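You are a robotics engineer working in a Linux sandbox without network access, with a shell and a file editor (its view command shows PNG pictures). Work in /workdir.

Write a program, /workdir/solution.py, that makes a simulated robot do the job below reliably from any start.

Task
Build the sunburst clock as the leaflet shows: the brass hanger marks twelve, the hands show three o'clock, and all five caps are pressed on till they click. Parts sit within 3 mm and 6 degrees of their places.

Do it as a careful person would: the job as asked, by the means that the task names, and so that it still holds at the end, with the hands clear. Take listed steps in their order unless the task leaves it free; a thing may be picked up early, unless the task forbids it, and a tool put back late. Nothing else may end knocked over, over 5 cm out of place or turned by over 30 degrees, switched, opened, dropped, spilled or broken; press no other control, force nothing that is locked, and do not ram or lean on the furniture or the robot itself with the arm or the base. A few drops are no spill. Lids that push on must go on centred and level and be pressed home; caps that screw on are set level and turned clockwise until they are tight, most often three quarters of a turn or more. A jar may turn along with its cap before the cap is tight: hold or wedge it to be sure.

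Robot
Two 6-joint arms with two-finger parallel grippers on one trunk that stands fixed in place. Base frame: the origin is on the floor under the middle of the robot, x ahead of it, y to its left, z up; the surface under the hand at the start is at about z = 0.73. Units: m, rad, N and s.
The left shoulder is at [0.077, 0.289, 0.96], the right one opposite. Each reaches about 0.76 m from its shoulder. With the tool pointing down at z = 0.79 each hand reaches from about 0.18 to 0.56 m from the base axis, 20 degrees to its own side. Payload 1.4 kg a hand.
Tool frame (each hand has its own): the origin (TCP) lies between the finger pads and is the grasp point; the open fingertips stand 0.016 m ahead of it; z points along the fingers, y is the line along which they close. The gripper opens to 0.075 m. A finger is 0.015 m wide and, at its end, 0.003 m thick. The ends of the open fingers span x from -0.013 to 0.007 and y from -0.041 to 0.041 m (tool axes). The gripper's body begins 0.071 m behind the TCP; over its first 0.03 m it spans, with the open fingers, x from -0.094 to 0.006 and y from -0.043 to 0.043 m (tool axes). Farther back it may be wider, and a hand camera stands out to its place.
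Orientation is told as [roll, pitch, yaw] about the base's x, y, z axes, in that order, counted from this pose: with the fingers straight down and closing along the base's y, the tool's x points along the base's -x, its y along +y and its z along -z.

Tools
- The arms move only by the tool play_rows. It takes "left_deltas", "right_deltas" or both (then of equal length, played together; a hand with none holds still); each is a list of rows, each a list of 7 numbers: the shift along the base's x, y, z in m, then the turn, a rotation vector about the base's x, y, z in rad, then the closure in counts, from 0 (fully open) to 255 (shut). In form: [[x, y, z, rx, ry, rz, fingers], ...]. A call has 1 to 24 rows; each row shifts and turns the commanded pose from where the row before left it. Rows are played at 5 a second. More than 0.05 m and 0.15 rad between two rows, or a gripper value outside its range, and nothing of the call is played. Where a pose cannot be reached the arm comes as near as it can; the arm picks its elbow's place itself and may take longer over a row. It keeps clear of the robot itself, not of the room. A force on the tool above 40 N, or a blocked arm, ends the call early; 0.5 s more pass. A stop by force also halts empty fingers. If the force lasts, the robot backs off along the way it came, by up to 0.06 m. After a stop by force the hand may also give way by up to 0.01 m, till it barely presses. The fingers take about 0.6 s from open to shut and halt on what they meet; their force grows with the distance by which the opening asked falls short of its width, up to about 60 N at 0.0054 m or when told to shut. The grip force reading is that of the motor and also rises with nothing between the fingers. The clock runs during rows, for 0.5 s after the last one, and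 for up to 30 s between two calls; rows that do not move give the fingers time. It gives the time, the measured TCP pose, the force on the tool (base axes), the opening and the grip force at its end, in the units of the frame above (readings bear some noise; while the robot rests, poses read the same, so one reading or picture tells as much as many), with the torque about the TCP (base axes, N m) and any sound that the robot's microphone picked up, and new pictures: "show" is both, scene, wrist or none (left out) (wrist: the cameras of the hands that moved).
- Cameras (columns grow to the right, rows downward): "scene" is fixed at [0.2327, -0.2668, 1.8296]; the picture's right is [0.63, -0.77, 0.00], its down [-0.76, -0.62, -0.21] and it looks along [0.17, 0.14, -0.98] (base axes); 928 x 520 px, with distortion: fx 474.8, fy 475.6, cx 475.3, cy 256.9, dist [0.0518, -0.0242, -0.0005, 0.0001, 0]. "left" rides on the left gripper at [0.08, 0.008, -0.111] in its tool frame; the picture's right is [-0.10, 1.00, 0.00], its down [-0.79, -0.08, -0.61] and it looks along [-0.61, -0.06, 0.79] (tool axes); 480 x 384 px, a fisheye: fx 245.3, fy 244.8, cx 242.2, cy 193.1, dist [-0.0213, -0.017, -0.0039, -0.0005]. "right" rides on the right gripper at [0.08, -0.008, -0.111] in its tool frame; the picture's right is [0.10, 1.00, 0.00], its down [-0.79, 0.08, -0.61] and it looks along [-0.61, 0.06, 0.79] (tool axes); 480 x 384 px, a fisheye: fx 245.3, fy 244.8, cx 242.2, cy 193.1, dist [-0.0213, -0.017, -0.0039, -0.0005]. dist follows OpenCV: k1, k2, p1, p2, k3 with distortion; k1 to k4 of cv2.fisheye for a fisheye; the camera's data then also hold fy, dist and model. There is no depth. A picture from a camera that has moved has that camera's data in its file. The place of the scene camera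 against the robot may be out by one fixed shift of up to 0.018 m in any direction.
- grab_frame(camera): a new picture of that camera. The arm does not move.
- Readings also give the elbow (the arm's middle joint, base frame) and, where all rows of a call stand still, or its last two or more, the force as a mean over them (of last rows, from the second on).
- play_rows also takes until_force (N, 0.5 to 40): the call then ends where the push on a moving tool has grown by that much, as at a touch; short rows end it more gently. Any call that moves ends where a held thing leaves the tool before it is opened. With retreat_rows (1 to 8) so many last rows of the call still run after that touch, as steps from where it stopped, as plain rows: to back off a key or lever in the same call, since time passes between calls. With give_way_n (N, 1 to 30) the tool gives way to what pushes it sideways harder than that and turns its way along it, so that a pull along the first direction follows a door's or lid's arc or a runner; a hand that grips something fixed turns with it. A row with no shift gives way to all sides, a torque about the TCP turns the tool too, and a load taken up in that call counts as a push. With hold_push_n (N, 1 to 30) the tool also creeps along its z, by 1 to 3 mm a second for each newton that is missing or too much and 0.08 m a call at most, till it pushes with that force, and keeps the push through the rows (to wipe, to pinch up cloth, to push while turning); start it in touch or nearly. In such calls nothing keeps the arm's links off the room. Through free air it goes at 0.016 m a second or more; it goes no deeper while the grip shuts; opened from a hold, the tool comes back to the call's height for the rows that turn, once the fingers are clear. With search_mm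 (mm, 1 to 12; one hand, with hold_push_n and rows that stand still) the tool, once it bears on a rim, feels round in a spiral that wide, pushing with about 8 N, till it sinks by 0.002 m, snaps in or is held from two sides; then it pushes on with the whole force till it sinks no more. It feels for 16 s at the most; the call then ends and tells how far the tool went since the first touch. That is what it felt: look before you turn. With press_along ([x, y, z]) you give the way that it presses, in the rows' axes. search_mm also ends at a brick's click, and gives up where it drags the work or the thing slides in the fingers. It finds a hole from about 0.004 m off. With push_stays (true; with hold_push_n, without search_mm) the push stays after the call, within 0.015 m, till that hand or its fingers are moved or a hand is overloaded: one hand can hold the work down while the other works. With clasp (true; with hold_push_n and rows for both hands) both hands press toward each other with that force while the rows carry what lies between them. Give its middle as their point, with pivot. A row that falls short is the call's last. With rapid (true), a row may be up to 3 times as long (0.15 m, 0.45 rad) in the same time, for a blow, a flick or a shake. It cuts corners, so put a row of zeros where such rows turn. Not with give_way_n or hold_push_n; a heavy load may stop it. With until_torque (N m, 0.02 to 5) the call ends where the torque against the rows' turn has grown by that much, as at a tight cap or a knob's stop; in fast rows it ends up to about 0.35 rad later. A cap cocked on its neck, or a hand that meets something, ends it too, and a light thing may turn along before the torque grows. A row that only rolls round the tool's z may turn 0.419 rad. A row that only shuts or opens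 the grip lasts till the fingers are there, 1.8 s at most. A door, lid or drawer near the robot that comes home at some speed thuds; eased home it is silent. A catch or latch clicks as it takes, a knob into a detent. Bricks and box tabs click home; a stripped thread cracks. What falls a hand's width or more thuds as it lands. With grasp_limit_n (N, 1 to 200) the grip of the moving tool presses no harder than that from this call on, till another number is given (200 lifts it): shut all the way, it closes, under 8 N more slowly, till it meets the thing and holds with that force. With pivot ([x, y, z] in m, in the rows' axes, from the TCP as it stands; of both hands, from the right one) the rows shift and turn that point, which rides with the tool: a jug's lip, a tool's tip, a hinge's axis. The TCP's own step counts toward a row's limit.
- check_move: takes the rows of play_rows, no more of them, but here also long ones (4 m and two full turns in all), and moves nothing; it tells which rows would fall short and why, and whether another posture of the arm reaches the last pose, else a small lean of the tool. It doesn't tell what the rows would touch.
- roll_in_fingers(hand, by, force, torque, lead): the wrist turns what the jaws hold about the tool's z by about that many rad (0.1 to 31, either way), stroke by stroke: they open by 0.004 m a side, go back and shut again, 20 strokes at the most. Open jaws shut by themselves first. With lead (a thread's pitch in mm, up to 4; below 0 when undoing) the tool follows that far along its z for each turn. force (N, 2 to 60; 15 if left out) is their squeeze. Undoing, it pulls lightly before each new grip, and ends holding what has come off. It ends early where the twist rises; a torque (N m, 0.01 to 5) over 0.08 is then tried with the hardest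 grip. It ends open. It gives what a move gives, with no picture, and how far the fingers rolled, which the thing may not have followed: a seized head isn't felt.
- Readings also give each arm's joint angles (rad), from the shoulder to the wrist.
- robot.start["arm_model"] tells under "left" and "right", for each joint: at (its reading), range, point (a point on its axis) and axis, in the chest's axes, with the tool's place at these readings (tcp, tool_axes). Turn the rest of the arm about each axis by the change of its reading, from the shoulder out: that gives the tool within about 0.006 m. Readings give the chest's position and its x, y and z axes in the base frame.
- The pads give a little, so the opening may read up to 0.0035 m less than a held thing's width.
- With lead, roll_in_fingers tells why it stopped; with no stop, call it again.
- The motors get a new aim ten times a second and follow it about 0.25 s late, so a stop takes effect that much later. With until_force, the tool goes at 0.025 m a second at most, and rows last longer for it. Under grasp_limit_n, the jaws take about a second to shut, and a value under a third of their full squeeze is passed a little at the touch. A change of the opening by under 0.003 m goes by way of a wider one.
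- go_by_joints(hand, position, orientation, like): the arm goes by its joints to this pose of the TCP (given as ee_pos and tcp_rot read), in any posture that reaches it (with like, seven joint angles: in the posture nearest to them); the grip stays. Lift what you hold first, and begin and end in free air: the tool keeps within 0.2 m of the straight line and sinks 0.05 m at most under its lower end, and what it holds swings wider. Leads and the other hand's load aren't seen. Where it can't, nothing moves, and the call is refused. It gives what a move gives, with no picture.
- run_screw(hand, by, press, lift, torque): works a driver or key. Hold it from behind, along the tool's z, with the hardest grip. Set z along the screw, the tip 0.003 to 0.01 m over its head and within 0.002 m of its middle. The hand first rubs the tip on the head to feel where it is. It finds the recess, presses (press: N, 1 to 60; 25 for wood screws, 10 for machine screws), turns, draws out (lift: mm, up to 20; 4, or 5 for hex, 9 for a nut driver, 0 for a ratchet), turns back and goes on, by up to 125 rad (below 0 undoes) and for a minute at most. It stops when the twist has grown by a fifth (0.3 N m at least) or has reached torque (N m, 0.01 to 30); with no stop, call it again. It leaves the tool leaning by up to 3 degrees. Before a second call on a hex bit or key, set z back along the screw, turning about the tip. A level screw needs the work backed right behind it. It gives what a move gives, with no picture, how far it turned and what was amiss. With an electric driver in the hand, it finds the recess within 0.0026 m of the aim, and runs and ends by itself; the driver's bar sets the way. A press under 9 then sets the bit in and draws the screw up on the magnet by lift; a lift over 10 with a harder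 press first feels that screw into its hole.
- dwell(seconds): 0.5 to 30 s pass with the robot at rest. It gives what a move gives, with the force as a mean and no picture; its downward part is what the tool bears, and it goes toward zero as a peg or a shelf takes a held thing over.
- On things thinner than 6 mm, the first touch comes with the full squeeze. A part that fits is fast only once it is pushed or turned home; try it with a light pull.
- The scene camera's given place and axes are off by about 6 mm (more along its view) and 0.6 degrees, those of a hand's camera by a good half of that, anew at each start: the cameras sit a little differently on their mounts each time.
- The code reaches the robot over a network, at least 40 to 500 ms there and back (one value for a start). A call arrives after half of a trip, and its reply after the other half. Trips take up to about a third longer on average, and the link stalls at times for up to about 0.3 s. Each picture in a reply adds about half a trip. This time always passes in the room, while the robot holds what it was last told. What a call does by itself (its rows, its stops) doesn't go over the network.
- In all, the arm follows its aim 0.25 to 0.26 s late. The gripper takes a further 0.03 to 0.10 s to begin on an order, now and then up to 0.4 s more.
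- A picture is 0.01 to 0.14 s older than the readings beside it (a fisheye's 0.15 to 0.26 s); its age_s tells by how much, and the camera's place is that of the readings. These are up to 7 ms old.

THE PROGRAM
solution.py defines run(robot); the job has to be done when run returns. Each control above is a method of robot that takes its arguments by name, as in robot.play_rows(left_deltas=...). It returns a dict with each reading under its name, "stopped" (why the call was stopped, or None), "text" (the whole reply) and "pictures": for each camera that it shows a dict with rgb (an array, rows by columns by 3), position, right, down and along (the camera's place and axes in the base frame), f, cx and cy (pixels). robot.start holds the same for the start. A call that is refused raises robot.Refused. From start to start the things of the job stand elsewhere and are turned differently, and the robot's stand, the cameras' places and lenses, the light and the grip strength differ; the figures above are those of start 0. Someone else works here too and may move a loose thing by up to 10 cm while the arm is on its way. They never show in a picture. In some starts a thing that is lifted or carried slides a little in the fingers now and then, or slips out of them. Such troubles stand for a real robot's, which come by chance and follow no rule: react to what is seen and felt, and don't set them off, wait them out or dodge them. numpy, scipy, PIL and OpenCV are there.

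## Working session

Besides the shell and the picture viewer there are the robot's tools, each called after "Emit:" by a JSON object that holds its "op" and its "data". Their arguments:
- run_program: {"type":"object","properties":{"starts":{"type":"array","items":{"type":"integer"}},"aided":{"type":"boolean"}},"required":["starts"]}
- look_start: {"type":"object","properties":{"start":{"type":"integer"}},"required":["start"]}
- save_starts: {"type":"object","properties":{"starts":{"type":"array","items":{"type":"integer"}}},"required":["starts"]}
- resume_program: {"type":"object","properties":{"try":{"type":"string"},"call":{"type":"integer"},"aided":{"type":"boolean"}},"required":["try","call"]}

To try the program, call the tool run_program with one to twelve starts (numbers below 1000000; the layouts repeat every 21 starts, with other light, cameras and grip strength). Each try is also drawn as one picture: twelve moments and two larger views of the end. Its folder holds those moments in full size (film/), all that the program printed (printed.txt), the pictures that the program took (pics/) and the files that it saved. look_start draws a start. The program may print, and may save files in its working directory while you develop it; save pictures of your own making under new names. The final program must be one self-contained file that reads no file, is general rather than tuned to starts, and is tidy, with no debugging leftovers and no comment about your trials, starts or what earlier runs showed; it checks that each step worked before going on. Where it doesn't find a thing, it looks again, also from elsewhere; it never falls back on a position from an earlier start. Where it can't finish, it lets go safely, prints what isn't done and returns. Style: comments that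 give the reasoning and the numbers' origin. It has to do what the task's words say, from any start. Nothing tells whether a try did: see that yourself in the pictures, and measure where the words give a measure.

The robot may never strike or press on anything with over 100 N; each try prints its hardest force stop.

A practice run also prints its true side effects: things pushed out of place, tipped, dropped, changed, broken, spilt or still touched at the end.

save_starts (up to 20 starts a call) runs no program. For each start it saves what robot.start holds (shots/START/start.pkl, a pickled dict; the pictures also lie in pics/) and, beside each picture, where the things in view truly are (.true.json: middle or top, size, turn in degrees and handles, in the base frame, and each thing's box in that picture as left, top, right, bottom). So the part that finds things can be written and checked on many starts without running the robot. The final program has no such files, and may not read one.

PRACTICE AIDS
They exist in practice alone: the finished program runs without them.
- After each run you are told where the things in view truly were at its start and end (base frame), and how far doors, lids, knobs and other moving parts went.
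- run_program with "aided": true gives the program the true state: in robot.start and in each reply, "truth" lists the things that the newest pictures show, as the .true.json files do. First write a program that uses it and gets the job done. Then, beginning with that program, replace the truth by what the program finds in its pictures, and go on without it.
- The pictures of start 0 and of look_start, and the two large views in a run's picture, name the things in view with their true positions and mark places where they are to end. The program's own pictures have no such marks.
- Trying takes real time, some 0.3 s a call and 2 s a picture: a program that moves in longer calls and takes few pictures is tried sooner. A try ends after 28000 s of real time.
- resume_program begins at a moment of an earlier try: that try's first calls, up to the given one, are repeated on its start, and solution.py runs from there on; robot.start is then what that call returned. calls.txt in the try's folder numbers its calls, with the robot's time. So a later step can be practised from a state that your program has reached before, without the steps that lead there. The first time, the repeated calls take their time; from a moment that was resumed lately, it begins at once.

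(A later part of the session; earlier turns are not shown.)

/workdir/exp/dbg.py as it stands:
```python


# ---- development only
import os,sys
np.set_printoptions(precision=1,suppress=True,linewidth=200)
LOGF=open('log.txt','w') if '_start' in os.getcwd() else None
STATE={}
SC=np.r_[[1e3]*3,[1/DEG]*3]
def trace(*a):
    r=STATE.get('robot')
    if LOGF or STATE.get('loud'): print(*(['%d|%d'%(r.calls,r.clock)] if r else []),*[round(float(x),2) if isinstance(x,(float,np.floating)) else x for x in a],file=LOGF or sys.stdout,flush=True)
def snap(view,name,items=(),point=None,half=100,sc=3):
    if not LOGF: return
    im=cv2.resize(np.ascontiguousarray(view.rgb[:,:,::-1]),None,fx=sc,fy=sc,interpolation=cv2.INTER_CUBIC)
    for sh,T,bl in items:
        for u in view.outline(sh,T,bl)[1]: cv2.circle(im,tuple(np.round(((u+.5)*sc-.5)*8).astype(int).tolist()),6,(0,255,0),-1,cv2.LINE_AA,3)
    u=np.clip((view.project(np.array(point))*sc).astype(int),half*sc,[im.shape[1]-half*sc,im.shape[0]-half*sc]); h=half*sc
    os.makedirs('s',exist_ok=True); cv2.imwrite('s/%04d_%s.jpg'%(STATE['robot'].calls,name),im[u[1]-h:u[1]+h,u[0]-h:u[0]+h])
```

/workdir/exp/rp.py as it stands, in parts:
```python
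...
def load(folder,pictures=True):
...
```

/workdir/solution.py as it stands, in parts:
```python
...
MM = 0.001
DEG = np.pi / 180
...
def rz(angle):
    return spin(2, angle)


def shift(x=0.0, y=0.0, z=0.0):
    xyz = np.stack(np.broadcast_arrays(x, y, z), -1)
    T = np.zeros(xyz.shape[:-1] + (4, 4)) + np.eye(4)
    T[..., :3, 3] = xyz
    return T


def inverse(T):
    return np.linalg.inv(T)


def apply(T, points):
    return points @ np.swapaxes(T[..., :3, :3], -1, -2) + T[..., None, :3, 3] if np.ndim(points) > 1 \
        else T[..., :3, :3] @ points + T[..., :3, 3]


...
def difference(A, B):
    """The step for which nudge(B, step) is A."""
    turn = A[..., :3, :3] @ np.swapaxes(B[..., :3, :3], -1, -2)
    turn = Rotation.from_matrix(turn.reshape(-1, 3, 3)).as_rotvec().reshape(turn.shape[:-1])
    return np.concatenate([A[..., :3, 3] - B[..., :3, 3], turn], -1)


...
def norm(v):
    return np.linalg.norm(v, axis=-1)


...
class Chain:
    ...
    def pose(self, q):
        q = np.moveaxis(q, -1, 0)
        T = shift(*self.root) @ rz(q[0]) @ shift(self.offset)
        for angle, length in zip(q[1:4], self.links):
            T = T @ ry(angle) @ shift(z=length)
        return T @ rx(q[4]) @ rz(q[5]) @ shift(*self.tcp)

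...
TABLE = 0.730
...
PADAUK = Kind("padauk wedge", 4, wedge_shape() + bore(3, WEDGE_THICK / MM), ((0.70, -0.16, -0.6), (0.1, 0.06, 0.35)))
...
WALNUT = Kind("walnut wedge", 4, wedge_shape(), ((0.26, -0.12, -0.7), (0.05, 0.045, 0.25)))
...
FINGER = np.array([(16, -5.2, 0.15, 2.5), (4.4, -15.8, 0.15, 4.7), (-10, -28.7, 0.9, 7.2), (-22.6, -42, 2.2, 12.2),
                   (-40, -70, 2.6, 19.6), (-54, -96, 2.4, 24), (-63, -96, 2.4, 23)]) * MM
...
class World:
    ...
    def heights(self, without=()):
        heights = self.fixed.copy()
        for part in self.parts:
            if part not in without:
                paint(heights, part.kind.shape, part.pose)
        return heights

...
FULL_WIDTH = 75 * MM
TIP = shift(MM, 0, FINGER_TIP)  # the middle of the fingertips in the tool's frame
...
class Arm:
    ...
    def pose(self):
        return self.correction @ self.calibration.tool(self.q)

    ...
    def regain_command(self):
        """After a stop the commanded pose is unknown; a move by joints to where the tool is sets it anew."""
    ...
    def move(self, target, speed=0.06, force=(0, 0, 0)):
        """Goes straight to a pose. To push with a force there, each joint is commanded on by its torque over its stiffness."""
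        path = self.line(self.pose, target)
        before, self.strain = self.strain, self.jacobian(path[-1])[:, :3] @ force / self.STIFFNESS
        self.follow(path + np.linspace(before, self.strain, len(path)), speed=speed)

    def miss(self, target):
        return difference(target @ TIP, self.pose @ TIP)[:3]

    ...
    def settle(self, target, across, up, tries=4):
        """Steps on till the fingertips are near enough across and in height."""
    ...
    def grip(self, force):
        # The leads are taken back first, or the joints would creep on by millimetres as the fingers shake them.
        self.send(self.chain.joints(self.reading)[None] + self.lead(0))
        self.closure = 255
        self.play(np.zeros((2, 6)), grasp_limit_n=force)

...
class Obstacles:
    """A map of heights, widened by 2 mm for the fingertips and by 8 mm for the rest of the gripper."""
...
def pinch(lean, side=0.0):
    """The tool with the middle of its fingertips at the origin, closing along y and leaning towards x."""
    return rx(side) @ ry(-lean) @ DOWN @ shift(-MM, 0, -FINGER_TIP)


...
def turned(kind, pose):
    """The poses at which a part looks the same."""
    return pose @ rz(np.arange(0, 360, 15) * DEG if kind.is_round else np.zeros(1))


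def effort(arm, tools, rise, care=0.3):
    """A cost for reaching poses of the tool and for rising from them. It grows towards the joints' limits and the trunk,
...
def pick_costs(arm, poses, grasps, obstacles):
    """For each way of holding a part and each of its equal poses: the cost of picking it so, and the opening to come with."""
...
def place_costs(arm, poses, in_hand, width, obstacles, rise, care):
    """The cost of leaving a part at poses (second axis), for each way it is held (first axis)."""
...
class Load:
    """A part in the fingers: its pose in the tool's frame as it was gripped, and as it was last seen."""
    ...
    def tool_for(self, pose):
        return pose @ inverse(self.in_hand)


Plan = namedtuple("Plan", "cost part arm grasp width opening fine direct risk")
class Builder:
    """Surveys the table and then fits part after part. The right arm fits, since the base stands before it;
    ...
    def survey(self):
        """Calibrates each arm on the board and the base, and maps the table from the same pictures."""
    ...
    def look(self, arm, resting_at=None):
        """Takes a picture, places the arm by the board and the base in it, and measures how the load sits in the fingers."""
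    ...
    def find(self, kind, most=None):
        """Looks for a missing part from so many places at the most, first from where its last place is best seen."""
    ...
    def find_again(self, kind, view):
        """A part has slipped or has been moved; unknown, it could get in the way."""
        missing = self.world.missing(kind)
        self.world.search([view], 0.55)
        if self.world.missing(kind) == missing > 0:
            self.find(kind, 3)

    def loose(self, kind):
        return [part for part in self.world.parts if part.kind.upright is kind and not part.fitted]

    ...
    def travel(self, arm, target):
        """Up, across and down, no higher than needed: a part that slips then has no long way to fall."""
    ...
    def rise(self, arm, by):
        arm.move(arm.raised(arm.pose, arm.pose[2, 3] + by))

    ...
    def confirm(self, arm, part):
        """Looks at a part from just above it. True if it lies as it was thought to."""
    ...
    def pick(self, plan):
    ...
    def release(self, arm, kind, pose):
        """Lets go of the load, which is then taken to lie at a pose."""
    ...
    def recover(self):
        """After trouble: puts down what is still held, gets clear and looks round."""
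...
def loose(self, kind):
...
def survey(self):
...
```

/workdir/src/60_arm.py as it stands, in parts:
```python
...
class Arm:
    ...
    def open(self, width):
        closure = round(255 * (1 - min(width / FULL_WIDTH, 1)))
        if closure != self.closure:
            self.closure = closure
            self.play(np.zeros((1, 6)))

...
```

```bash
cd /workdir; grep -E "found maple|match maple|gone" runs/020_start6/log.txt | cut -c1-130 | head -40; python3 - <<'E'
import json
t=json.load(open('/workdir/shots/6/pics/000_scene.true.json')) if False else None
import glob
print(glob.glob('/workdir/shots/6/**/*.json',recursive=True))
E
sed -n '/^456|/,/^472|/p' runs/020_start3/log.txt | cut -c1-150; cat exp/tx.py
```

```text
46|76    match maple wedge [510.3 136.1] 0.89
46|76    match maple wedge [659.8  97.6] 0.64
46|76    match maple wedge [ 262.2 -512.4] 0.59
46|76    match maple wedge [ 418.4 -691.8] 0.58
46|76    match maple wedge [ 268.2 -690.4] 0.53
46|76    match maple wedge [628.3 449.9] 0.46
46|76    match maple wedge [740.2   8.4] 0.43
46|76    match maple wedge [738.  -85.4] 0.42
46|76    found maple wedge [521.2 129.1 745.5] 0.88 0
46|76    found maple wedge [659.6 110.7 735.8] 0.62 0
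46|76    found maple wedge [738.3 -11.1 736. ] 0.48 0
46|76    found maple wedge [ 256.3 -496.3  736.8] 0.45 0.0
46|76    found maple wedge [ 402.1 -686.8  737.4] 0.34 0.26
46|76    found maple wedge [ 265.6 -675.3  736.2] 0.31 0
46|76    found maple wedge [746.3 -96.5 737.3] 0.29 0.0
46|76    found maple wedge [621.9 441.6 736.6] 0.27 0
118|244    match maple wedge [477.7 247.9] 0.55
118|244    match maple wedge [534.  219.4] 0.53
118|244    match maple wedge [638.2 212.4] 0.49
118|244    match maple wedge [576.1 146.3] 0.46
118|244    match maple wedge [491.6 220.2] 0.42
118|244    found maple wedge [627.9 198.8 744.8] 0.32 0
118|244    found maple wedge [535.2 242.1 742.3] 0.24 0.0
118|244    found maple wedge [477.5 242.4 741.7] 0.19 0.0
118|244    found maple wedge [595.8 144.4 746.4] 0.19 0.0
118|244    found maple wedge [503.2 221.4 743.2] 0.13 0.57
121|252    match maple wedge [587.7 148.1] 0.87
121|252    match maple wedge [321.8  67.6] 0.65
121|252    match maple wedge [616.6 220. ] 0.47
121|252    match maple wedge [318.3  63.9] 0.44
121|252    match maple wedge [331.8  93.6] 0.4
121|252    found maple wedge [589.6 161.4 746.6] 0.84 0.0
121|252    found maple wedge [327.8  83.9 744.4] 0.47 0.07
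121|252    found maple wedge [328.1 106.9 744.5] 0.45 0.06
121|252    found maple wedge [606.8 225.7 741.5] 0.28 0.0
121|252    found maple wedge [314.6  57.4 741.3] 0.26 0.02
['/workdir/shots/6/pics/000_left.json', '/workdir/shots/6/pics/000_scene.json', '/workdir/shots/6/pics/000_scene.true.json', '/workdir/shots/6/pics/000_right.true.json', '/workdir/shots/6/pics/000_left.true.json', '/workdir/shots/6/pics/000_right.json']
456|913     look 0.69 59 [ 0.1 -0.7 -0.4 -0.1 -0.1 -0.2]
456|913    match minute hand [ 596.  -494.8] 0.52
456|913    match minute hand [ 664.8 -716.9] 0.31
456|913    match minute hand [ 522.  -721.4] 0.3
456|913    found minute hand [ 596.  -499.   750.4] 0.66 0
456|913    found minute hand [ 668.9 -719.5  735.1] 0.34 0
456|913    found minute hand [ 527.6 -724.1  741.7] 0.31 0
456|913 PICK minute hand [ 596.  -499.   750.4] right cost 2.96 direct fine lean 28.0 turn -30.0 w 22.59 36.59
458|916     look 0.76 39 [-0.3 -0.5 -0.  -0.1  0.   0. ]
458|916    seen minute hand 0.41 [ 4.2 -5.4 -3.9  0.5 -1.1  0.7]
460|919     look 0.71 60 [ 0.2 -0.8 -0.3 -0.1 -0.1 -0.2]
460|919    match minute hand [ 596.  -494.8] 0.48
460|919    match minute hand [ 695.2 -712. ] 0.31
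460|919    match minute hand [ 648.8 -712. ] 0.28
460|919    found minute hand [ 598.8 -500.9  746.5] 0.67 0
460|919    found minute hand [ 645.6 -708.7  740.9] 0.33 0
460|919    found minute hand [ 691.8 -711.6  739.4] 0.29 0
460|919 PICK minute hand [ 598.8 -500.9  746.5] right cost 3.02 direct fine lean 28.0 turn -30.0 w 22.59 36.59
462|923     look 0.71 40 [-0.3 -0.5  0.  -0.2  0.   0.1]
462|923    seen minute hand 0.39 [ 0.3 -2.9  1.   1.4 -0.6  1.1]
464|926     look 0.74 59 [-0.  -0.3 -0.1  0.  -0.  -0.2]
464|926    match minute hand [ 596.  -494.8] 0.44
464|926    found minute hand [ 596.1 -498.8  750.3] 0.64 0
464|926 PICK minute hand [ 596.1 -498.8  750.3] right cost 2.95 direct fine lean 28.0 turn -30.0 w 22.59 36.59
466|929     look 0.77 40 [-0.  -0.3  0.1 -0.1  0.   0.1]
466|929    seen minute hand 0.39 [ 2.6 -4.2 -2.3  0.3 -0.9  0.5]
468|932     look 0.75 60 [ 0.  -0.6 -0.4  0.  -0.  -0.2]
468|932    match minute hand [ 596.  -494.8] 0.44
468|932    match minute hand [ 699.2 -712. ] 0.29
468|932    match minute hand [ 652.8 -712. ] 0.28
468|932    found minute hand [ 596.2 -499.1  750.2] 0.65 0
468|932    found minute hand [ 695.5 -718.9  734.4] 0.27 0
468|932    found minute hand [ 655.8 -711.3  734.4] 0.14 0
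468|932 PICK minute hand [ 596.2 -499.1  750.2] right cost 2.95 direct fine lean 28.0 turn -30.0 w 22.59 36.59
470|936     look 0.75 41 [-0.2 -0.3 -0.1 -0.1  0.   0. ]
470|936    seen minute hand 0.4 [ 3.2 -4.7 -3.   0.4 -0.7  0.9]
472|939     look 0.69 58 [ 0.4 -0.6 -0.1 -0.  -0.1 -0.1]
import rp,sys,re,collections
L=rp.load('/workdir/runs/'+sys.argv[1],False); C=collections.OrderedDict()
for i,(n,k,r) in enumerate(L[1:],1):
    t=r if isinstance(r,str) else r['text']
    for l in t.split('\n'):
        if re.match(r'(clock|left_|right_|chest|truth)',l) or 'allow a turn' in l: continue
        C.setdefault(re.sub(r'-?[\d.]+','#',l)[:200],[]).append((i,l,isinstance(r,dict) and bool(r.get('stopped'))))
for k,v in C.items(): print(len(v),[x[0] for x in v[:8]],v[0][2],v[0][1][:300])
```

```bash
cd /workdir; cat src/35_models.py; cat src/40_vision.py
```

```text
# ---------------------------------------------------------------- the kit and the gripper
# Sizes were measured from pictures. Heights on the base count from the top of the board that it stands on;
# the frame of a part has its origin at the part's underside.

TABLE = 0.730
BOARD_TOP = TABLE + 9 * MM
BOARD_LOW, BOARD_HIGH = np.array([-137.7, -399.5]) * MM, np.array([160.8, 399.5]) * MM  # corners, from the base's middle
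BASE_RADIUS = 111.7 * MM
FLOOR, RIM_TOP, SHORT_PIN, TALL_PIN, ARBOR_TOP = np.array([22.0, 26.8, 27.3, 40.3, 68.4]) * MM
DIAL = 35.6 * MM  # where a finger meets the top of a wedge that is in its place
PIN_CIRCLE = 80 * MM
WEDGE_TIP, WEDGE_END, WEDGE_GAP, WEDGE_THICK = np.array([16.6, 99.6, 0.33, 13.05]) * MM


def rectangle(low, high):
    return np.array([low, (high[0], low[1]), high, (low[0], high[1])])


def hour_frame(hour):
    """In the base's frame x points to twelve, and the hours run clockwise."""
    return rz(-hour * np.pi / 6)


def wedge_half_width(radius):
    return radius * np.tan(np.pi / 12) - WEDGE_GAP


def wedge_shape():
    """A twelfth of the dial along x, with its origin at the pin hole."""
    arc = np.linspace(-1, 1, 9) * (np.pi / 12 - WEDGE_GAP / WEDGE_END)
    tip = wedge_half_width(WEDGE_TIP)
    outline = np.vstack([(WEDGE_TIP, -tip), WEDGE_END * np.c_[np.cos(arc), np.sin(arc)], (WEDGE_TIP, tip)])
    return prism(outline - (PIN_CIRCLE, 0), 0, WEDGE_THICK)


def hand_shape(widest, half_width, tip):
    """A clock hand along x (sizes in mm): the hub, and the blade and the tail at the hub's foot."""
    blade = prism(np.array([(10.4, -3.3), (widest, -half_width), (tip, 0), (widest, half_width), (10.4, 3.3)]) * MM, 0, 2 * MM)
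    tail = prism(np.array([(-26, -6), (-10.4, -3.8), (-10.4, 3.8), (-26, 6)]) * MM, 0, 2 * MM)
    return lathe([(11, 0), (11, 9)], 24) + bore(3.1, 9) + blade + tail


def base_shape():
    rings = lathe([(111.7, 0), (111.7, 26.8), (101.1, 26.8), (101.1, 21)], 96, 8 * MM, solid=False)
    rings = Shape(rings.edges, [np.vstack([at_height(circle(BASE_RADIUS, 24), z) for z in (0, FLOOR - 2 * MM)])])
    return rings + lathe([(14.7, 21), (14.7, 32.2)], 24, 4 * MM) + lathe([(2.7, 32.2), (2.7, 68.4)], 12, 3 * MM)


def pins_shape():
    pins = [lathe([(2.5, FLOOR / MM), (2.5, (SHORT_PIN if hour % 3 else TALL_PIN) / MM)], 10, 4 * MM, solid=False)
            .moved(hour_frame(hour) @ shift(PIN_CIRCLE)) for hour in range(12)]
    return sum(pins[1:], pins[0])


class Kind:
    """A kind of part in one posture. Its tint is that of its top against the board's, with the tint's spread:
    log red/green, log blue/green and log brightness. `upright` is the same part the right way up, and
    `crown` the direction in which that one's top points here."""

    def __init__(self, name, count, shape, tint, is_round=False, upright=None, crown=(0, 0, 1)):
        self.name, self.count, self.shape, self.tint, self.is_round = name, count, shape, tint, is_round
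        self.upright, self.crown, self.postures = upright or self, np.array(crown), []
        self.upright.postures.append(self)
        self.corners = np.vstack(shape.solids)
        self.height = self.corners[:, 2].max()
        grid = np.mgrid[-72:73:1.5, -30:31:1.5].reshape(2, -1).T * MM
        self.footprint = grid[shape.top(grid) > 0]
        self.tops = np.c_[self.footprint, shape.top(self.footprint)]
        self.middle = np.average(self.footprint, 0, self.tops[:, 2])
        self.radius = norm(self.footprint - self.middle).max()


PADAUK = Kind("padauk wedge", 4, wedge_shape() + bore(3, WEDGE_THICK / MM), ((0.70, -0.16, -0.6), (0.1, 0.06, 0.35)))
MAPLE = Kind("maple wedge", 4, wedge_shape(), ((0.115, -0.15, 0.44), (0.03, 0.03, 0.14)))
WALNUT = Kind("walnut wedge", 4, wedge_shape(), ((0.26, -0.12, -0.7), (0.05, 0.045, 0.25)))
ROSETTE = Kind("rosette", 1, lathe([(25, 1), (25, 8.2)], 48, 3 * MM) + bore(3.1, 8.2),
               ((0.45, -0.33, -0.25), (0.06, 0.06, 0.25)), is_round=True)
HOUR_HAND = Kind("hour hand", 1, hand_shape(36, 6.5, 52), ((0.06, 0.03, -0.85), (0.05, 0.06, 0.3)))
MINUTE_HAND = Kind("minute hand", 1, hand_shape(54, 4.5, 71), HOUR_HAND.tint)
CAP = Kind("cap", 5, lathe([(7.3, 0), (7.3, 8.5), (5, 10.7), (0.5, 11.8)], 20, 1.5 * MM),
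           ((0.31, -0.72, -0.45), (0.09, 0.2, 0.4)), is_round=True)
UPTURNED_CAP = Kind("upturned cap", 0, CAP.shape.moved(shift(z=CAP.height) @ ry(np.pi)) + bore(3, CAP.height / MM),
                    CAP.tint, is_round=True, upright=CAP, crown=(0, 0, -1))
LYING_CAP = Kind("lying cap", 0, CAP.shape.moved(shift(-CAP.height / 2, 0, 7.3 * MM) @ ry(np.pi / 2)),
                 CAP.tint, upright=CAP, crown=(1, 0, 0))
WEDGES, HANDS = [PADAUK, MAPLE, WALNUT], [HOUR_HAND, MINUTE_HAND]
KINDS = WEDGES + [ROSETTE] + HANDS + [CAP]
BLOCK = 7 * MM  # the hands are delivered on blocks of this height


def board_shape():
    edges = prism(rectangle(BOARD_LOW, BOARD_HIGH), TABLE - BOARD_TOP, 0, 10 * MM).edges
    return Shape(edges[edges[:, 2] > -MM], [])


# A finger in the tool's frame, in mm: z, front edge x, inner face and outer face y (from the opening's edge).
FINGER = np.array([(16, -5.2, 0.15, 2.5), (4.4, -15.8, 0.15, 4.7), (-10, -28.7, 0.9, 7.2), (-22.6, -42, 2.2, 12.2),
                   (-40, -70, 2.6, 19.6), (-54, -96, 2.4, 24), (-63, -96, 2.4, 23)]) * MM
FINGER_BACK = 7 * MM
FINGER_TIP = FINGER[0, 0]


def finger_rings(width, side):
    rings = [at_height(rectangle((front, width / 2 + inner), (FINGER_BACK, width / 2 + outer)), z)
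             for z, front, inner, outer in FINGER[::-1]]
    return np.array(rings)[:, ::side] * (1, side, 1)


def fingertips_shape(width):
    """Only the outline of the fingers' ends: against the table it is sharp in any light."""
    edges = np.vstack([loft(finger_rings(width, side), 1.5 * MM).edges for side in (1, -1)])
    edges[:, 12] = 0
    return Shape(edges[edges[:, 2] > -30 * MM], [])


# ---------------------------------------------------------------- pictures

class View:
    """One picture of a hand's fisheye camera; `pose` is the best estimate of where it was taken."""

    def __init__(self, picture, q, width):
        self.lens, self.q, self.width = picture, q, width
        self.rgb = picture["rgb"]
        self.centre = np.array([picture["cx"], picture["cy"]])
        self.focal = np.array([picture["f"], picture["fy"]])
        self.pose, self.white = np.eye(4), 1
        self.free = np.ones(self.rgb.shape[:2], bool)

    def to_pixels(self, local):
        off_axis = np.hypot(local[..., 0], local[..., 1]) + 1e-12
        angle = np.arctan2(off_axis, local[..., 2])
        bent = np.minimum(angle, 1.3)
        bent = angle * np.polyval(np.r_[self.lens["dist"][::-1], 1], bent * bent)
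        return self.centre + self.focal * local[..., :2] * (bent / off_axis)[..., None]

    def project(self, points):
        return self.to_pixels((points - self.pose[:3, 3]) @ self.pose[:3, :3])

    def rays(self, pixels):
        """Directions in the camera's own frame."""
        plane = (pixels - self.centre) / self.focal
        angle = bent = norm(plane) + 1e-12
        for _ in range(6):
            angle = bent / np.polyval(np.r_[self.lens["dist"][::-1], 1], angle * angle)
        return np.c_[plane * (np.sin(angle) / bent)[:, None], np.cos(angle)]

    def mask_gripper(self, mount):
        """Leaves out the gripper, the picture's frame and the dark corners outside the lens circle."""
        rows, columns = self.rgb.shape[:2]
        free = np.zeros((rows, columns), np.uint8)
        cv2.circle(free, tuple(self.centre.astype(int).tolist()), int(1.03 * self.focal[0]), 1, -1)
        free[[0, -1]] = free[:, [0, -1]] = 0
        rings = [finger_rings(self.width, side) for side in (1, -1)]
        pieces = [finger[i:i + 2] for finger in rings for i in range(len(FINGER) - 1)]
        half = self.width / 2 + FINGER[-1, 3]
        pieces += [prism(rectangle((-0.045, -half), (FINGER_BACK, half)), -0.068, -0.058).solids[0],
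                   prism(rectangle((-0.09, -0.047), (FINGER_BACK, 0.047)), -0.16, -0.068).solids[0]]
        for piece in pieces:
            corners = piece.reshape(-1, 3)
            corners = np.vstack([corners, (corners + np.roll(corners, 1, 0)) / 2])
            pixels = self.to_pixels(apply(inverse(mount), corners))
            cv2.fillConvexPoly(free, cv2.convexHull(pixels.round().astype(np.int32)), 0)
        self.free = cv2.erode(free, np.ones((5, 5))) > 0

    def shows(self, pixels):
        column, row = np.moveaxis(np.clip(pixels.round().astype(int), 0, np.array(self.free.shape[::-1]) - 1), -1, 0)
        return self.free[row, column]

    def colours(self, pixels):
        where = np.atleast_3d(pixels.T).T.astype(np.float32) if pixels.ndim == 2 else pixels.astype(np.float32)
        found = cv2.remap(self.rgb, where, None, cv2.INTER_CUBIC, borderMode=cv2.BORDER_REPLICATE)
        return found.reshape(pixels.shape[:-1] + (3,)).astype(np.float32)

    def outline(self, shape, pose, blockers=()):
        """Visible edge points of a shape at a pose: in space, in the picture, and the picture's normal there."""
        edges = shape.edges
        sight = apply(inverse(pose), self.pose[:3, 3]) - edges[:, :3]
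        one, two = (sight * edges[:, 6:9]).sum(1) > 0, (sight * edges[:, 9:12]).sum(1) > 0
        edges = edges[np.choose(edges[:, 12].astype(int) + 1, [one & two, one != two, one | two])]
        points = apply(pose, edges[:, :3])
        pixels = self.project(points)
        along = self.project(points + 1e-4 * edges[:, 3:6] @ pose[:3, :3].T) - pixels
        # An edge that runs nearly along the line of sight has no direction in the picture.
        keep = self.shows(pixels) & (norm(along) * norm(points - self.pose[:3, 3]) > 0.25e-4 * self.focal[0])
        for other, place in blockers:
            back = inverse(place)
            keep[keep] = ~other.hides(apply(back, self.pose[:3, 3]), apply(back, points[keep]))
        return points[keep], pixels[keep], unit(along[keep])[:, ::-1] * (1, -1)

    def steps(self, pixels, normals, reach):
        """Colour steps across each edge point within `reach` pixels: their offsets, and weights from 0 to 1."""
        offsets = np.arange(-reach - 1.5, reach + 1.51, 0.5)
        line = pixels[:, None] + offsets[:, None] * normals[:, None]
        sideways = normals[:, None, ::-1] * (1, -1)
        profile = sum(self.colours(line + k * sideways) for k in (-1, 0, 1)) / 3
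        step = norm(profile[:, 4:] + profile[:, 3:-1] - profile[:, 1:-3] - profile[:, :-4]) / 3
        before, here, after = step[:, :-2], step[:, 1:-1], step[:, 2:]
        peak = (here > before) & (here >= after)
        fraction = np.where(peak, (before - after) / np.minimum(2 * (before + after - 2 * here), -1e-6), 0)
        # Grain makes steps of up to some 5 grey levels a pixel; a step of 10 counts half.
        return offsets[3:-3] + 0.5 * fraction, peak * here ** 2 / (here ** 2 + 10.0 ** 2)


Fit = namedtuple("Fit", "pose covariance support count")


def spread(*sigmas):
    return np.diag(np.square(np.hstack(sigmas)))


def fit_edges(view, shape, pose, covariance, blockers=(), start=None, reach=None):
    """Moves a shape until its edges lie on colour steps, held back by a prior (pose, covariance).

    Each step near an edge point pulls with a Gaussian weight that narrows as the fit closes in, so that
    shadows and grain lose to the steps that agree with one another. The search starts as wide as the prior's
    three sigma (`reach`, in pixels), and `support` is the mean weight at its end.
    """
    prior, stiffness = pose, np.linalg.inv(covariance)
    pose = pose if start is None else start
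    while True:
        points, pixels, normals = view.outline(shape, pose, blockers)
        if len(points) < 8:
            return Fit(prior, covariance, 0.0, 0)
        moved = view.project(points + 1e-5 * np.eye(3)[:, None]) - pixels
        gradient = (moved * normals).sum(2).T * 1e5
        jacobian = np.c_[gradient, np.cross(points - pose[:3, 3], gradient)]
        reach = reach or np.clip(3 * np.sqrt((jacobian @ covariance * jacobian).sum(1).mean()), 3, 14)
        offsets, weights = view.steps(pixels, normals, np.ceil(reach))
        so_far, step = difference(pose, prior), np.zeros(6)
        for width in np.geomspace(reach / 2, max(reach / 4, 0.5), 5):
            pull = weights * np.exp(-0.5 * ((offsets - (jacobian @ step)[:, None]) / width) ** 2)
            total = pull.sum(1)
            trust = jacobian.T * (total / (total + 0.15) / (2 * width ** 2))
            information = trust @ jacobian + stiffness
            step = np.linalg.solve(information, trust @ ((pull * offsets).sum(1) / (total + 1e-9)) - stiffness @ so_far)
        pose = nudge(pose, step)
        if reach <= 2:
            return Fit(pose, np.linalg.inv(information), total.mean(), len(points))
        reach = max(0.65 * reach, 2)
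```

```bash
cd /workdir; python3 - <<'E'
import json
t=json.load(open('/workdir/shots/6/pics/000_scene.true.json'))
t=t if isinstance(t,list) else t.get('things',t)
for x in t: print({k:v for k,v in x.items() if k not in('box','handles','size')})
E
cat exp/rp.py; ls exp; ls runs/020_start6/pics | head -5; ls runs/020_start6/pics | wc -l
```

```text
{'name': 'padauk clock wedge', 'centre': [0.483, -0.012, 0.746], 'yaw': 180.0, 'tilt': 0, 'foot_top_z': [0.739, 0.753]}
{'name': 'maple clock wedge', 'centre': [0.357, -0.552, 0.746], 'yaw': 102.0, 'tilt': 0, 'foot_top_z': [0.739, 0.753]}
{'name': 'walnut clock wedge', 'centre': [0.293, -0.16, 0.737], 'yaw': 124.0, 'tilt': 0, 'foot_top_z': [0.73, 0.744]}
{'name': 'padauk clock wedge', 'centre': [0.668, -0.556, 0.737], 'yaw': -106.0, 'tilt': 0, 'foot_top_z': [0.73, 0.744]}
{'name': 'maple clock wedge', 'centre': [0.652, 0.124, 0.74], 'yaw': -98.0, 'tilt': 12, 'foot_top_z': [0.725, 0.754]}
{'name': 'walnut clock wedge', 'centre': [0.297, -0.448, 0.742], 'yaw': -151.0, 'tilt': 8, 'foot_top_z': [0.73, 0.755]}
{'name': 'padauk clock wedge', 'centre': [0.377, 0.072, 0.746], 'yaw': 180.0, 'tilt': 0, 'foot_top_z': [0.739, 0.753]}
{'name': 'maple clock wedge', 'centre': [0.466, -0.472, 0.746], 'yaw': -115.0, 'tilt': 0, 'foot_top_z': [0.739, 0.753]}
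{'name': 'walnut clock wedge', 'centre': [0.377, 0.156, 0.746], 'yaw': 0.0, 'tilt': 0, 'foot_top_z': [0.739, 0.753]}
{'name': 'padauk clock wedge', 'centre': [0.429, -0.657, 0.737], 'yaw': -159.0, 'tilt': 0, 'foot_top_z': [0.73, 0.744]}
{'name': 'maple clock wedge', 'centre': [0.522, 0.122, 0.746], 'yaw': 135.0, 'tilt': 0, 'foot_top_z': [0.739, 0.753]}
{'name': 'walnut clock wedge', 'centre': [0.483, -0.368, 0.746], 'yaw': 180.0, 'tilt': 0, 'foot_top_z': [0.739, 0.753]}
{'name': 'clock rosette', 'centre': [0.674, -0.194, 0.735], 'yaw': 18.0, 'tilt': 0, 'foot_top_z': [0.73, 0.74]}
{'name': 'short hour hand', 'centre': [0.565, -0.418, 0.75], 'yaw': -90.0, 'tilt': 0, 'foot_top_z': [0.746, 0.755]}
{'name': 'long minute hand', 'centre': [0.597, -0.518, 0.75], 'yaw': -90.0, 'tilt': 0, 'foot_top_z': [0.746, 0.755]}
{'name': 'brass clock cap', 'centre': [0.332, 0.237, 0.736], 'yaw': 21.0, 'tilt': 0, 'foot_top_z': [0.73, 0.742]}
import pickle,glob,cv2,numpy as np,os
def load(folder,pictures=True):
    L=[]; f=open(folder+'/log.pkl','rb')
    while True:
        try: L.append(pickle.load(f))
        except EOFError: break
    if pictures:
        files=sorted(glob.glob(folder+'/pics/*.png')); by={}
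        for n in files:
            im=cv2.imread(n)[:,:,::-1].copy(); by[int(im.sum())]=(im,n)
        for _,_,r in L:
            if isinstance(r,dict):
                for p in r['pictures'].values(): p['rgb'],p['file']=by.get(p['rgb'],(None,None))
    return L
class End(BaseException): pass
class Replay:
    class Refused(Exception): pass
    def __init__(s,folder):
        s.L=load(folder); s.start=s.L[0][2]; s.calls=0; s.truth=s.start.get('truth'); s.clock=0
    def __getattr__(s,name):
        def call(**kw):
            s.calls+=1
            if s.calls>=len(s.L): raise End('log ends')
            n,k,r=s.L[s.calls]
            if n!=name or ('show' in k)!=('show' in kw): raise End(f'call {s.calls}: {name} {list(kw)} but log has {n} {list(k)}')
            if isinstance(r,str): raise s.Refused(r)
            s.truth=r.get('truth') or s.truth; s.clock=r.get('clock',s.clock)
            return r
        return call
T.pkl
a1.py
a2.py
a3.py
a4.py
ba.pkl
ba.py
ba1.py
build.sh
c1.pkl
c1.py
c2.py
cal1.py
cal2.py
cal3.py
cs.py
d1.py
d2.py
d3.py
d4.py
d5.py
d6.py
d7.py
d8.py
dbg.py
dv.py
e1.py
e2.py
e20.py
e21.py
e3.py
e4.py
ed.py
f1.py
f2.py
far.py
j1.py
j2.py
j3.py
j4.py
j5.py
j6.py
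j7.py
j8.py
k4.py
k5.py
k6.py
k7.py
k8.py
kin1.py
kin2.py
kin3.py
l2.py
l3.py
l4.py
lead.py
lib0.py
m1.py
m2.py
m3.py
m4.py
m5.py
m6.py
m7.py
m8.py
mc.py
mc2.py
mock.py
mont.py
p1.py
p2.py
p3.py
q1.py
q2.py
rec.py
rp.py
sel.json
sel.py
sh.py
st1.py
t1.py
t2.py
tr.py
tx.py
vis0.py
worlds.pkl
x0.py
x1.py
x2.py
x3.py
x4.py
x5.py
x6.py
x7.py
000_left.json
000_left.png
000_right.json
000_right.png
000_scene.json
124
```

View /workdir/runs/020_start6/film.png

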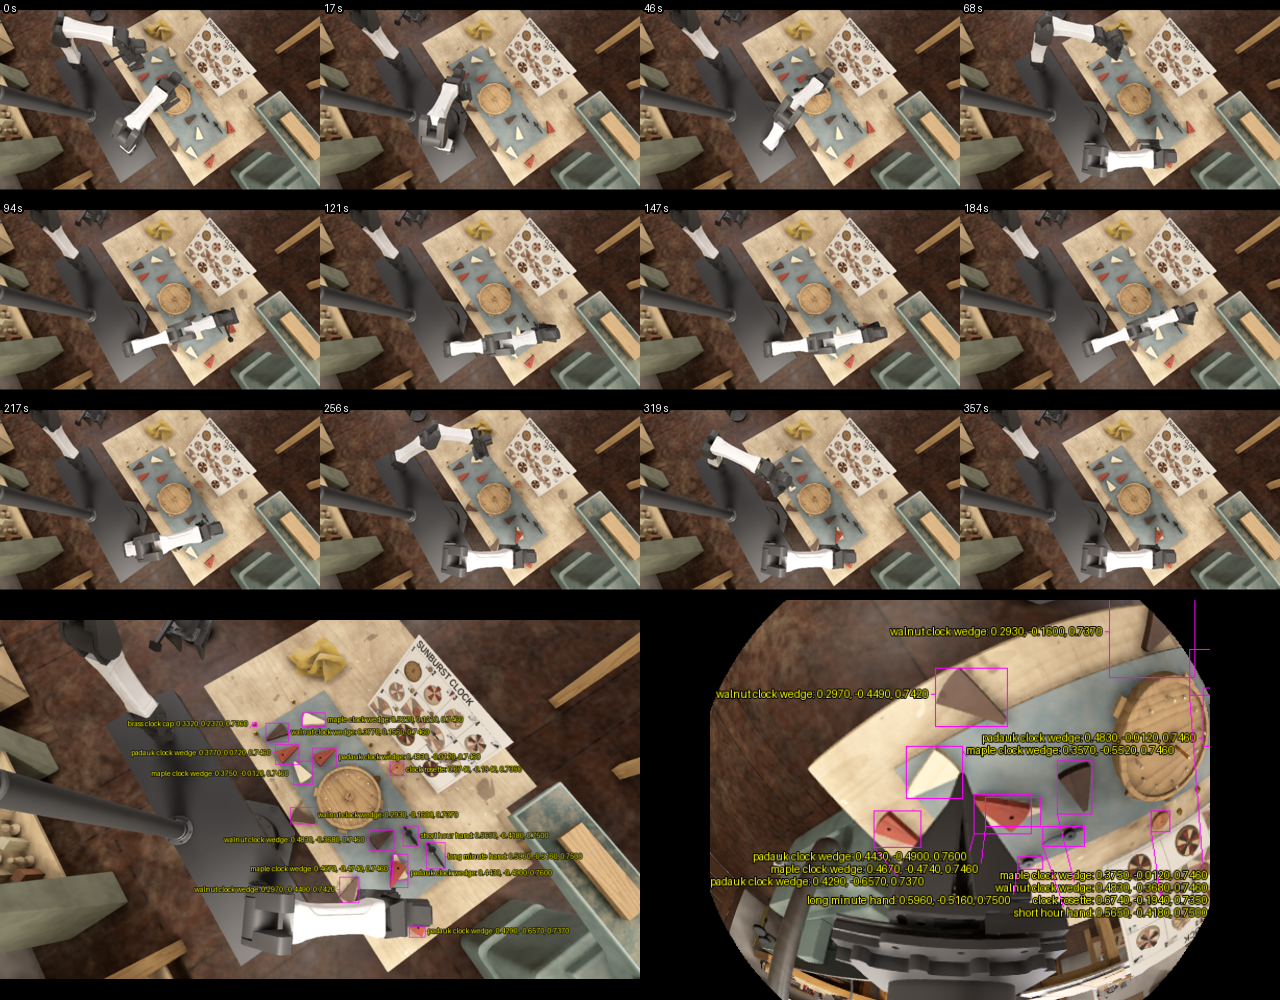

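```bash
cd /workdir; cat exp/build.sh exp/rec.py; cat > exp/x8.py <<'E'

# ---- experiment: which leaning grasps hold a wedge
def make_grasp(kind,x,z,turn,flip,lean):
    pad = np.array([(px, 0, pz) for pz in np.arange(16, -11, -1.0) for px in (7, np.interp(pz, FINGER[::-1, 0] / MM, FINGER[::-1, 1] / MM))]) * MM
    frame = shift(x * MM) @ rz((turn + flip) * DEG)
    t = apply(pinch(lean * DEG), pad); lift = z * MM - t[:, 2].min(); t = t[t[:, 2] + lift < kind.height, 0]
    along = (t.min() + t.max()) / 2
    solid = apply(inverse(frame), kind.tops); across = solid[abs(solid[:, 0]) < np.ptp(t) / 2, 1]
    return frame @ shift(-along, (across.min() + across.max()) / 2, lift) @ pinch(lean * DEG), np.ptp(across) + MM
def run(robot):
    n=int(os.getcwd().split('start')[-1])//21
    b=Builder(robot); b.survey(); w=b.world; arm=b.arms[1]; rng=np.random.default_rng(n)
    flip=180 if n in (4,5) else 0
    kind=[PADAUK,WALNUT][n%2]
    home=shift(0.50,0.335,TABLE)@rz((flip+6)*DEG)@shift(*-kind.middle)
    def bring():
        for _ in range(6):
            try:
                if not b.load:
                    if not b.loose(kind): b.find(kind,3)
                    part=min(b.loose(kind),key=lambda p:norm(p.middle-home[:3,3]))
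                    table=b.tables[kind]; ob=Obstacles(w.heights([part]))
                    c,o=pick_costs(arm,turned(kind,part.pose),table,ob)
                    c=c[:,0]+place_costs(arm,home[None],inverse(table.pose),table.width,ob,0.02,0.3)[:,0]; k=c.argmin()
                    if not b.pick(Plan(c[k],part,arm,table.pose[k],table.width[k],o[k,0],False,False,0)): continue
                b.travel(arm,b.load.tool_for(shift(z=0.012)@home)); arm.move(b.load.tool_for(shift(z=0.001)@home),0.04)
                return b.release(arm,kind,home)
            except Trouble as e:
                trace('TROUBLE',e); b.load=None; b.recover(); b.find_again(kind,b.look(arm))
    part=None
    for i in range(40):
        if robot.clock>520: break
        if b.load or part is None: part=bring()
        if part is None: break
        lean=[40,45,34,40,45,28][i%6]; touch=(i//2+n)%3!=0; turn=rng.choice([0,10,-10,20,-20,10,-10]); x=rng.choice([-26,-14,5])
        g,width=make_grasp(kind,x,0.5 if touch else 3.5,turn,flip,lean)
        try:
            if not np.isfinite(effort(arm,(part.pose@g)[None],0.015))[0]: trace('SKIP',lean,turn,x); continue
            above=shift(z=kind.height+8*MM-(g@TIP)[2,3])
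            b.travel(arm,above@part.pose@g); arm.open(min(width+14*MM,FULL_WIDTH)); b.confirm(arm,part)
            if part not in w.parts: part=None; continue
            target=part.pose@g
            arm.settle(shift(z=-5*MM)@above@target,1.5*MM,10*MM,2)
            if touch: arm.move(target,0.04,(0,0,-2))
            else: arm.move(target,0.04); arm.settle(target,1.5*MM,1.2*MM)
            m0=arm.miss(target); arm.grip(20); m1=arm.miss(target); w1=arm.width
            inh=inverse(arm.pose)@part.pose; inh[1,3]=inverse(g)[1,3]
            w.parts.remove(part); b.load=Load(part,inh,width,False); w2=0; slid=np.zeros(6)
            if w1>0.3*width:
                try: b.rise(arm,0.02); b.look(arm); w2=arm.width; slid=difference(inverse(inh)@b.load.in_hand,np.eye(4))*SC
                except Trouble as e: trace('TROUBLE',e); w2=-1e-3
            trace('TRIAL flip',flip,'lean',lean,'turn',turn,'x',x,'touch',int(touch),'w',round(width*1e3),round(w1*1e3),round(w2*1e3),m0*1e3,m1*1e3,slid[[0,1,2,5]])
            if w2<0.3*width:
                b.load=None; arm.regain_command(); arm.open(0.05); b.rise(arm,0.05); b.last_place=home[:3,3]; b.find(kind,3); part=None
        except Trouble as e:
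            trace('TROUBLE',e); b.load=None; b.recover(); part=None
E
exp/build.sh exp/dbg.py exp/x8.py exp/rec.py; python3 -c "import ast;ast.parse(open('solution.py').read())"
```

```text
#!/bin/bash
# build.sh [extra files]: concatenates src and the extras into solution.py
cd /workdir; cat src/[0-9]*.py "$@" > solution.py; python3 -c "import ast;ast.parse(open('solution.py').read())"


# ---- development only: records every call and reply so that a run can be replayed offline
class Recorder:
    def __init__(self, robot):
        import pickle
        self._robot, self._file, self._dump = robot, open('log.pkl', 'wb'), pickle.dump
        self.Refused, self.start = robot.Refused, robot.start
        self.truth = robot.start.get('truth'); self.calls = 0; self.clock = 0
        self._save('start', {}, robot.start)

    def _save(self, name, kw, reply):
        if isinstance(reply, dict):
            reply = dict(reply)
            reply['pictures'] = {k: dict(p, rgb=int(p['rgb'].sum())) for k, p in (reply.get('pictures') or {}).items()}
        self._dump((name, kw, reply), self._file); self._file.flush()

    def __getattr__(self, name):
        def call(**kw):
            self.calls += 1
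            try:
                reply = getattr(self._robot, name)(**kw)
            except self.Refused as e:
                self._save(name, kw, str(e)); raise
            self._save(name, kw, reply)
            self.truth = reply.get('truth') or self.truth; self.clock = reply.get('clock', self.clock)
            return reply
        return call


_run = run


def run(robot):
    import time
    cv2.setNumThreads(1)
    try:
        STATE['robot']=Recorder(robot); _run(STATE['robot'])
    except SystemExit as e:
        print("cut off", e)
    finally:
        print('cpu %.0f' % time.process_time())
```

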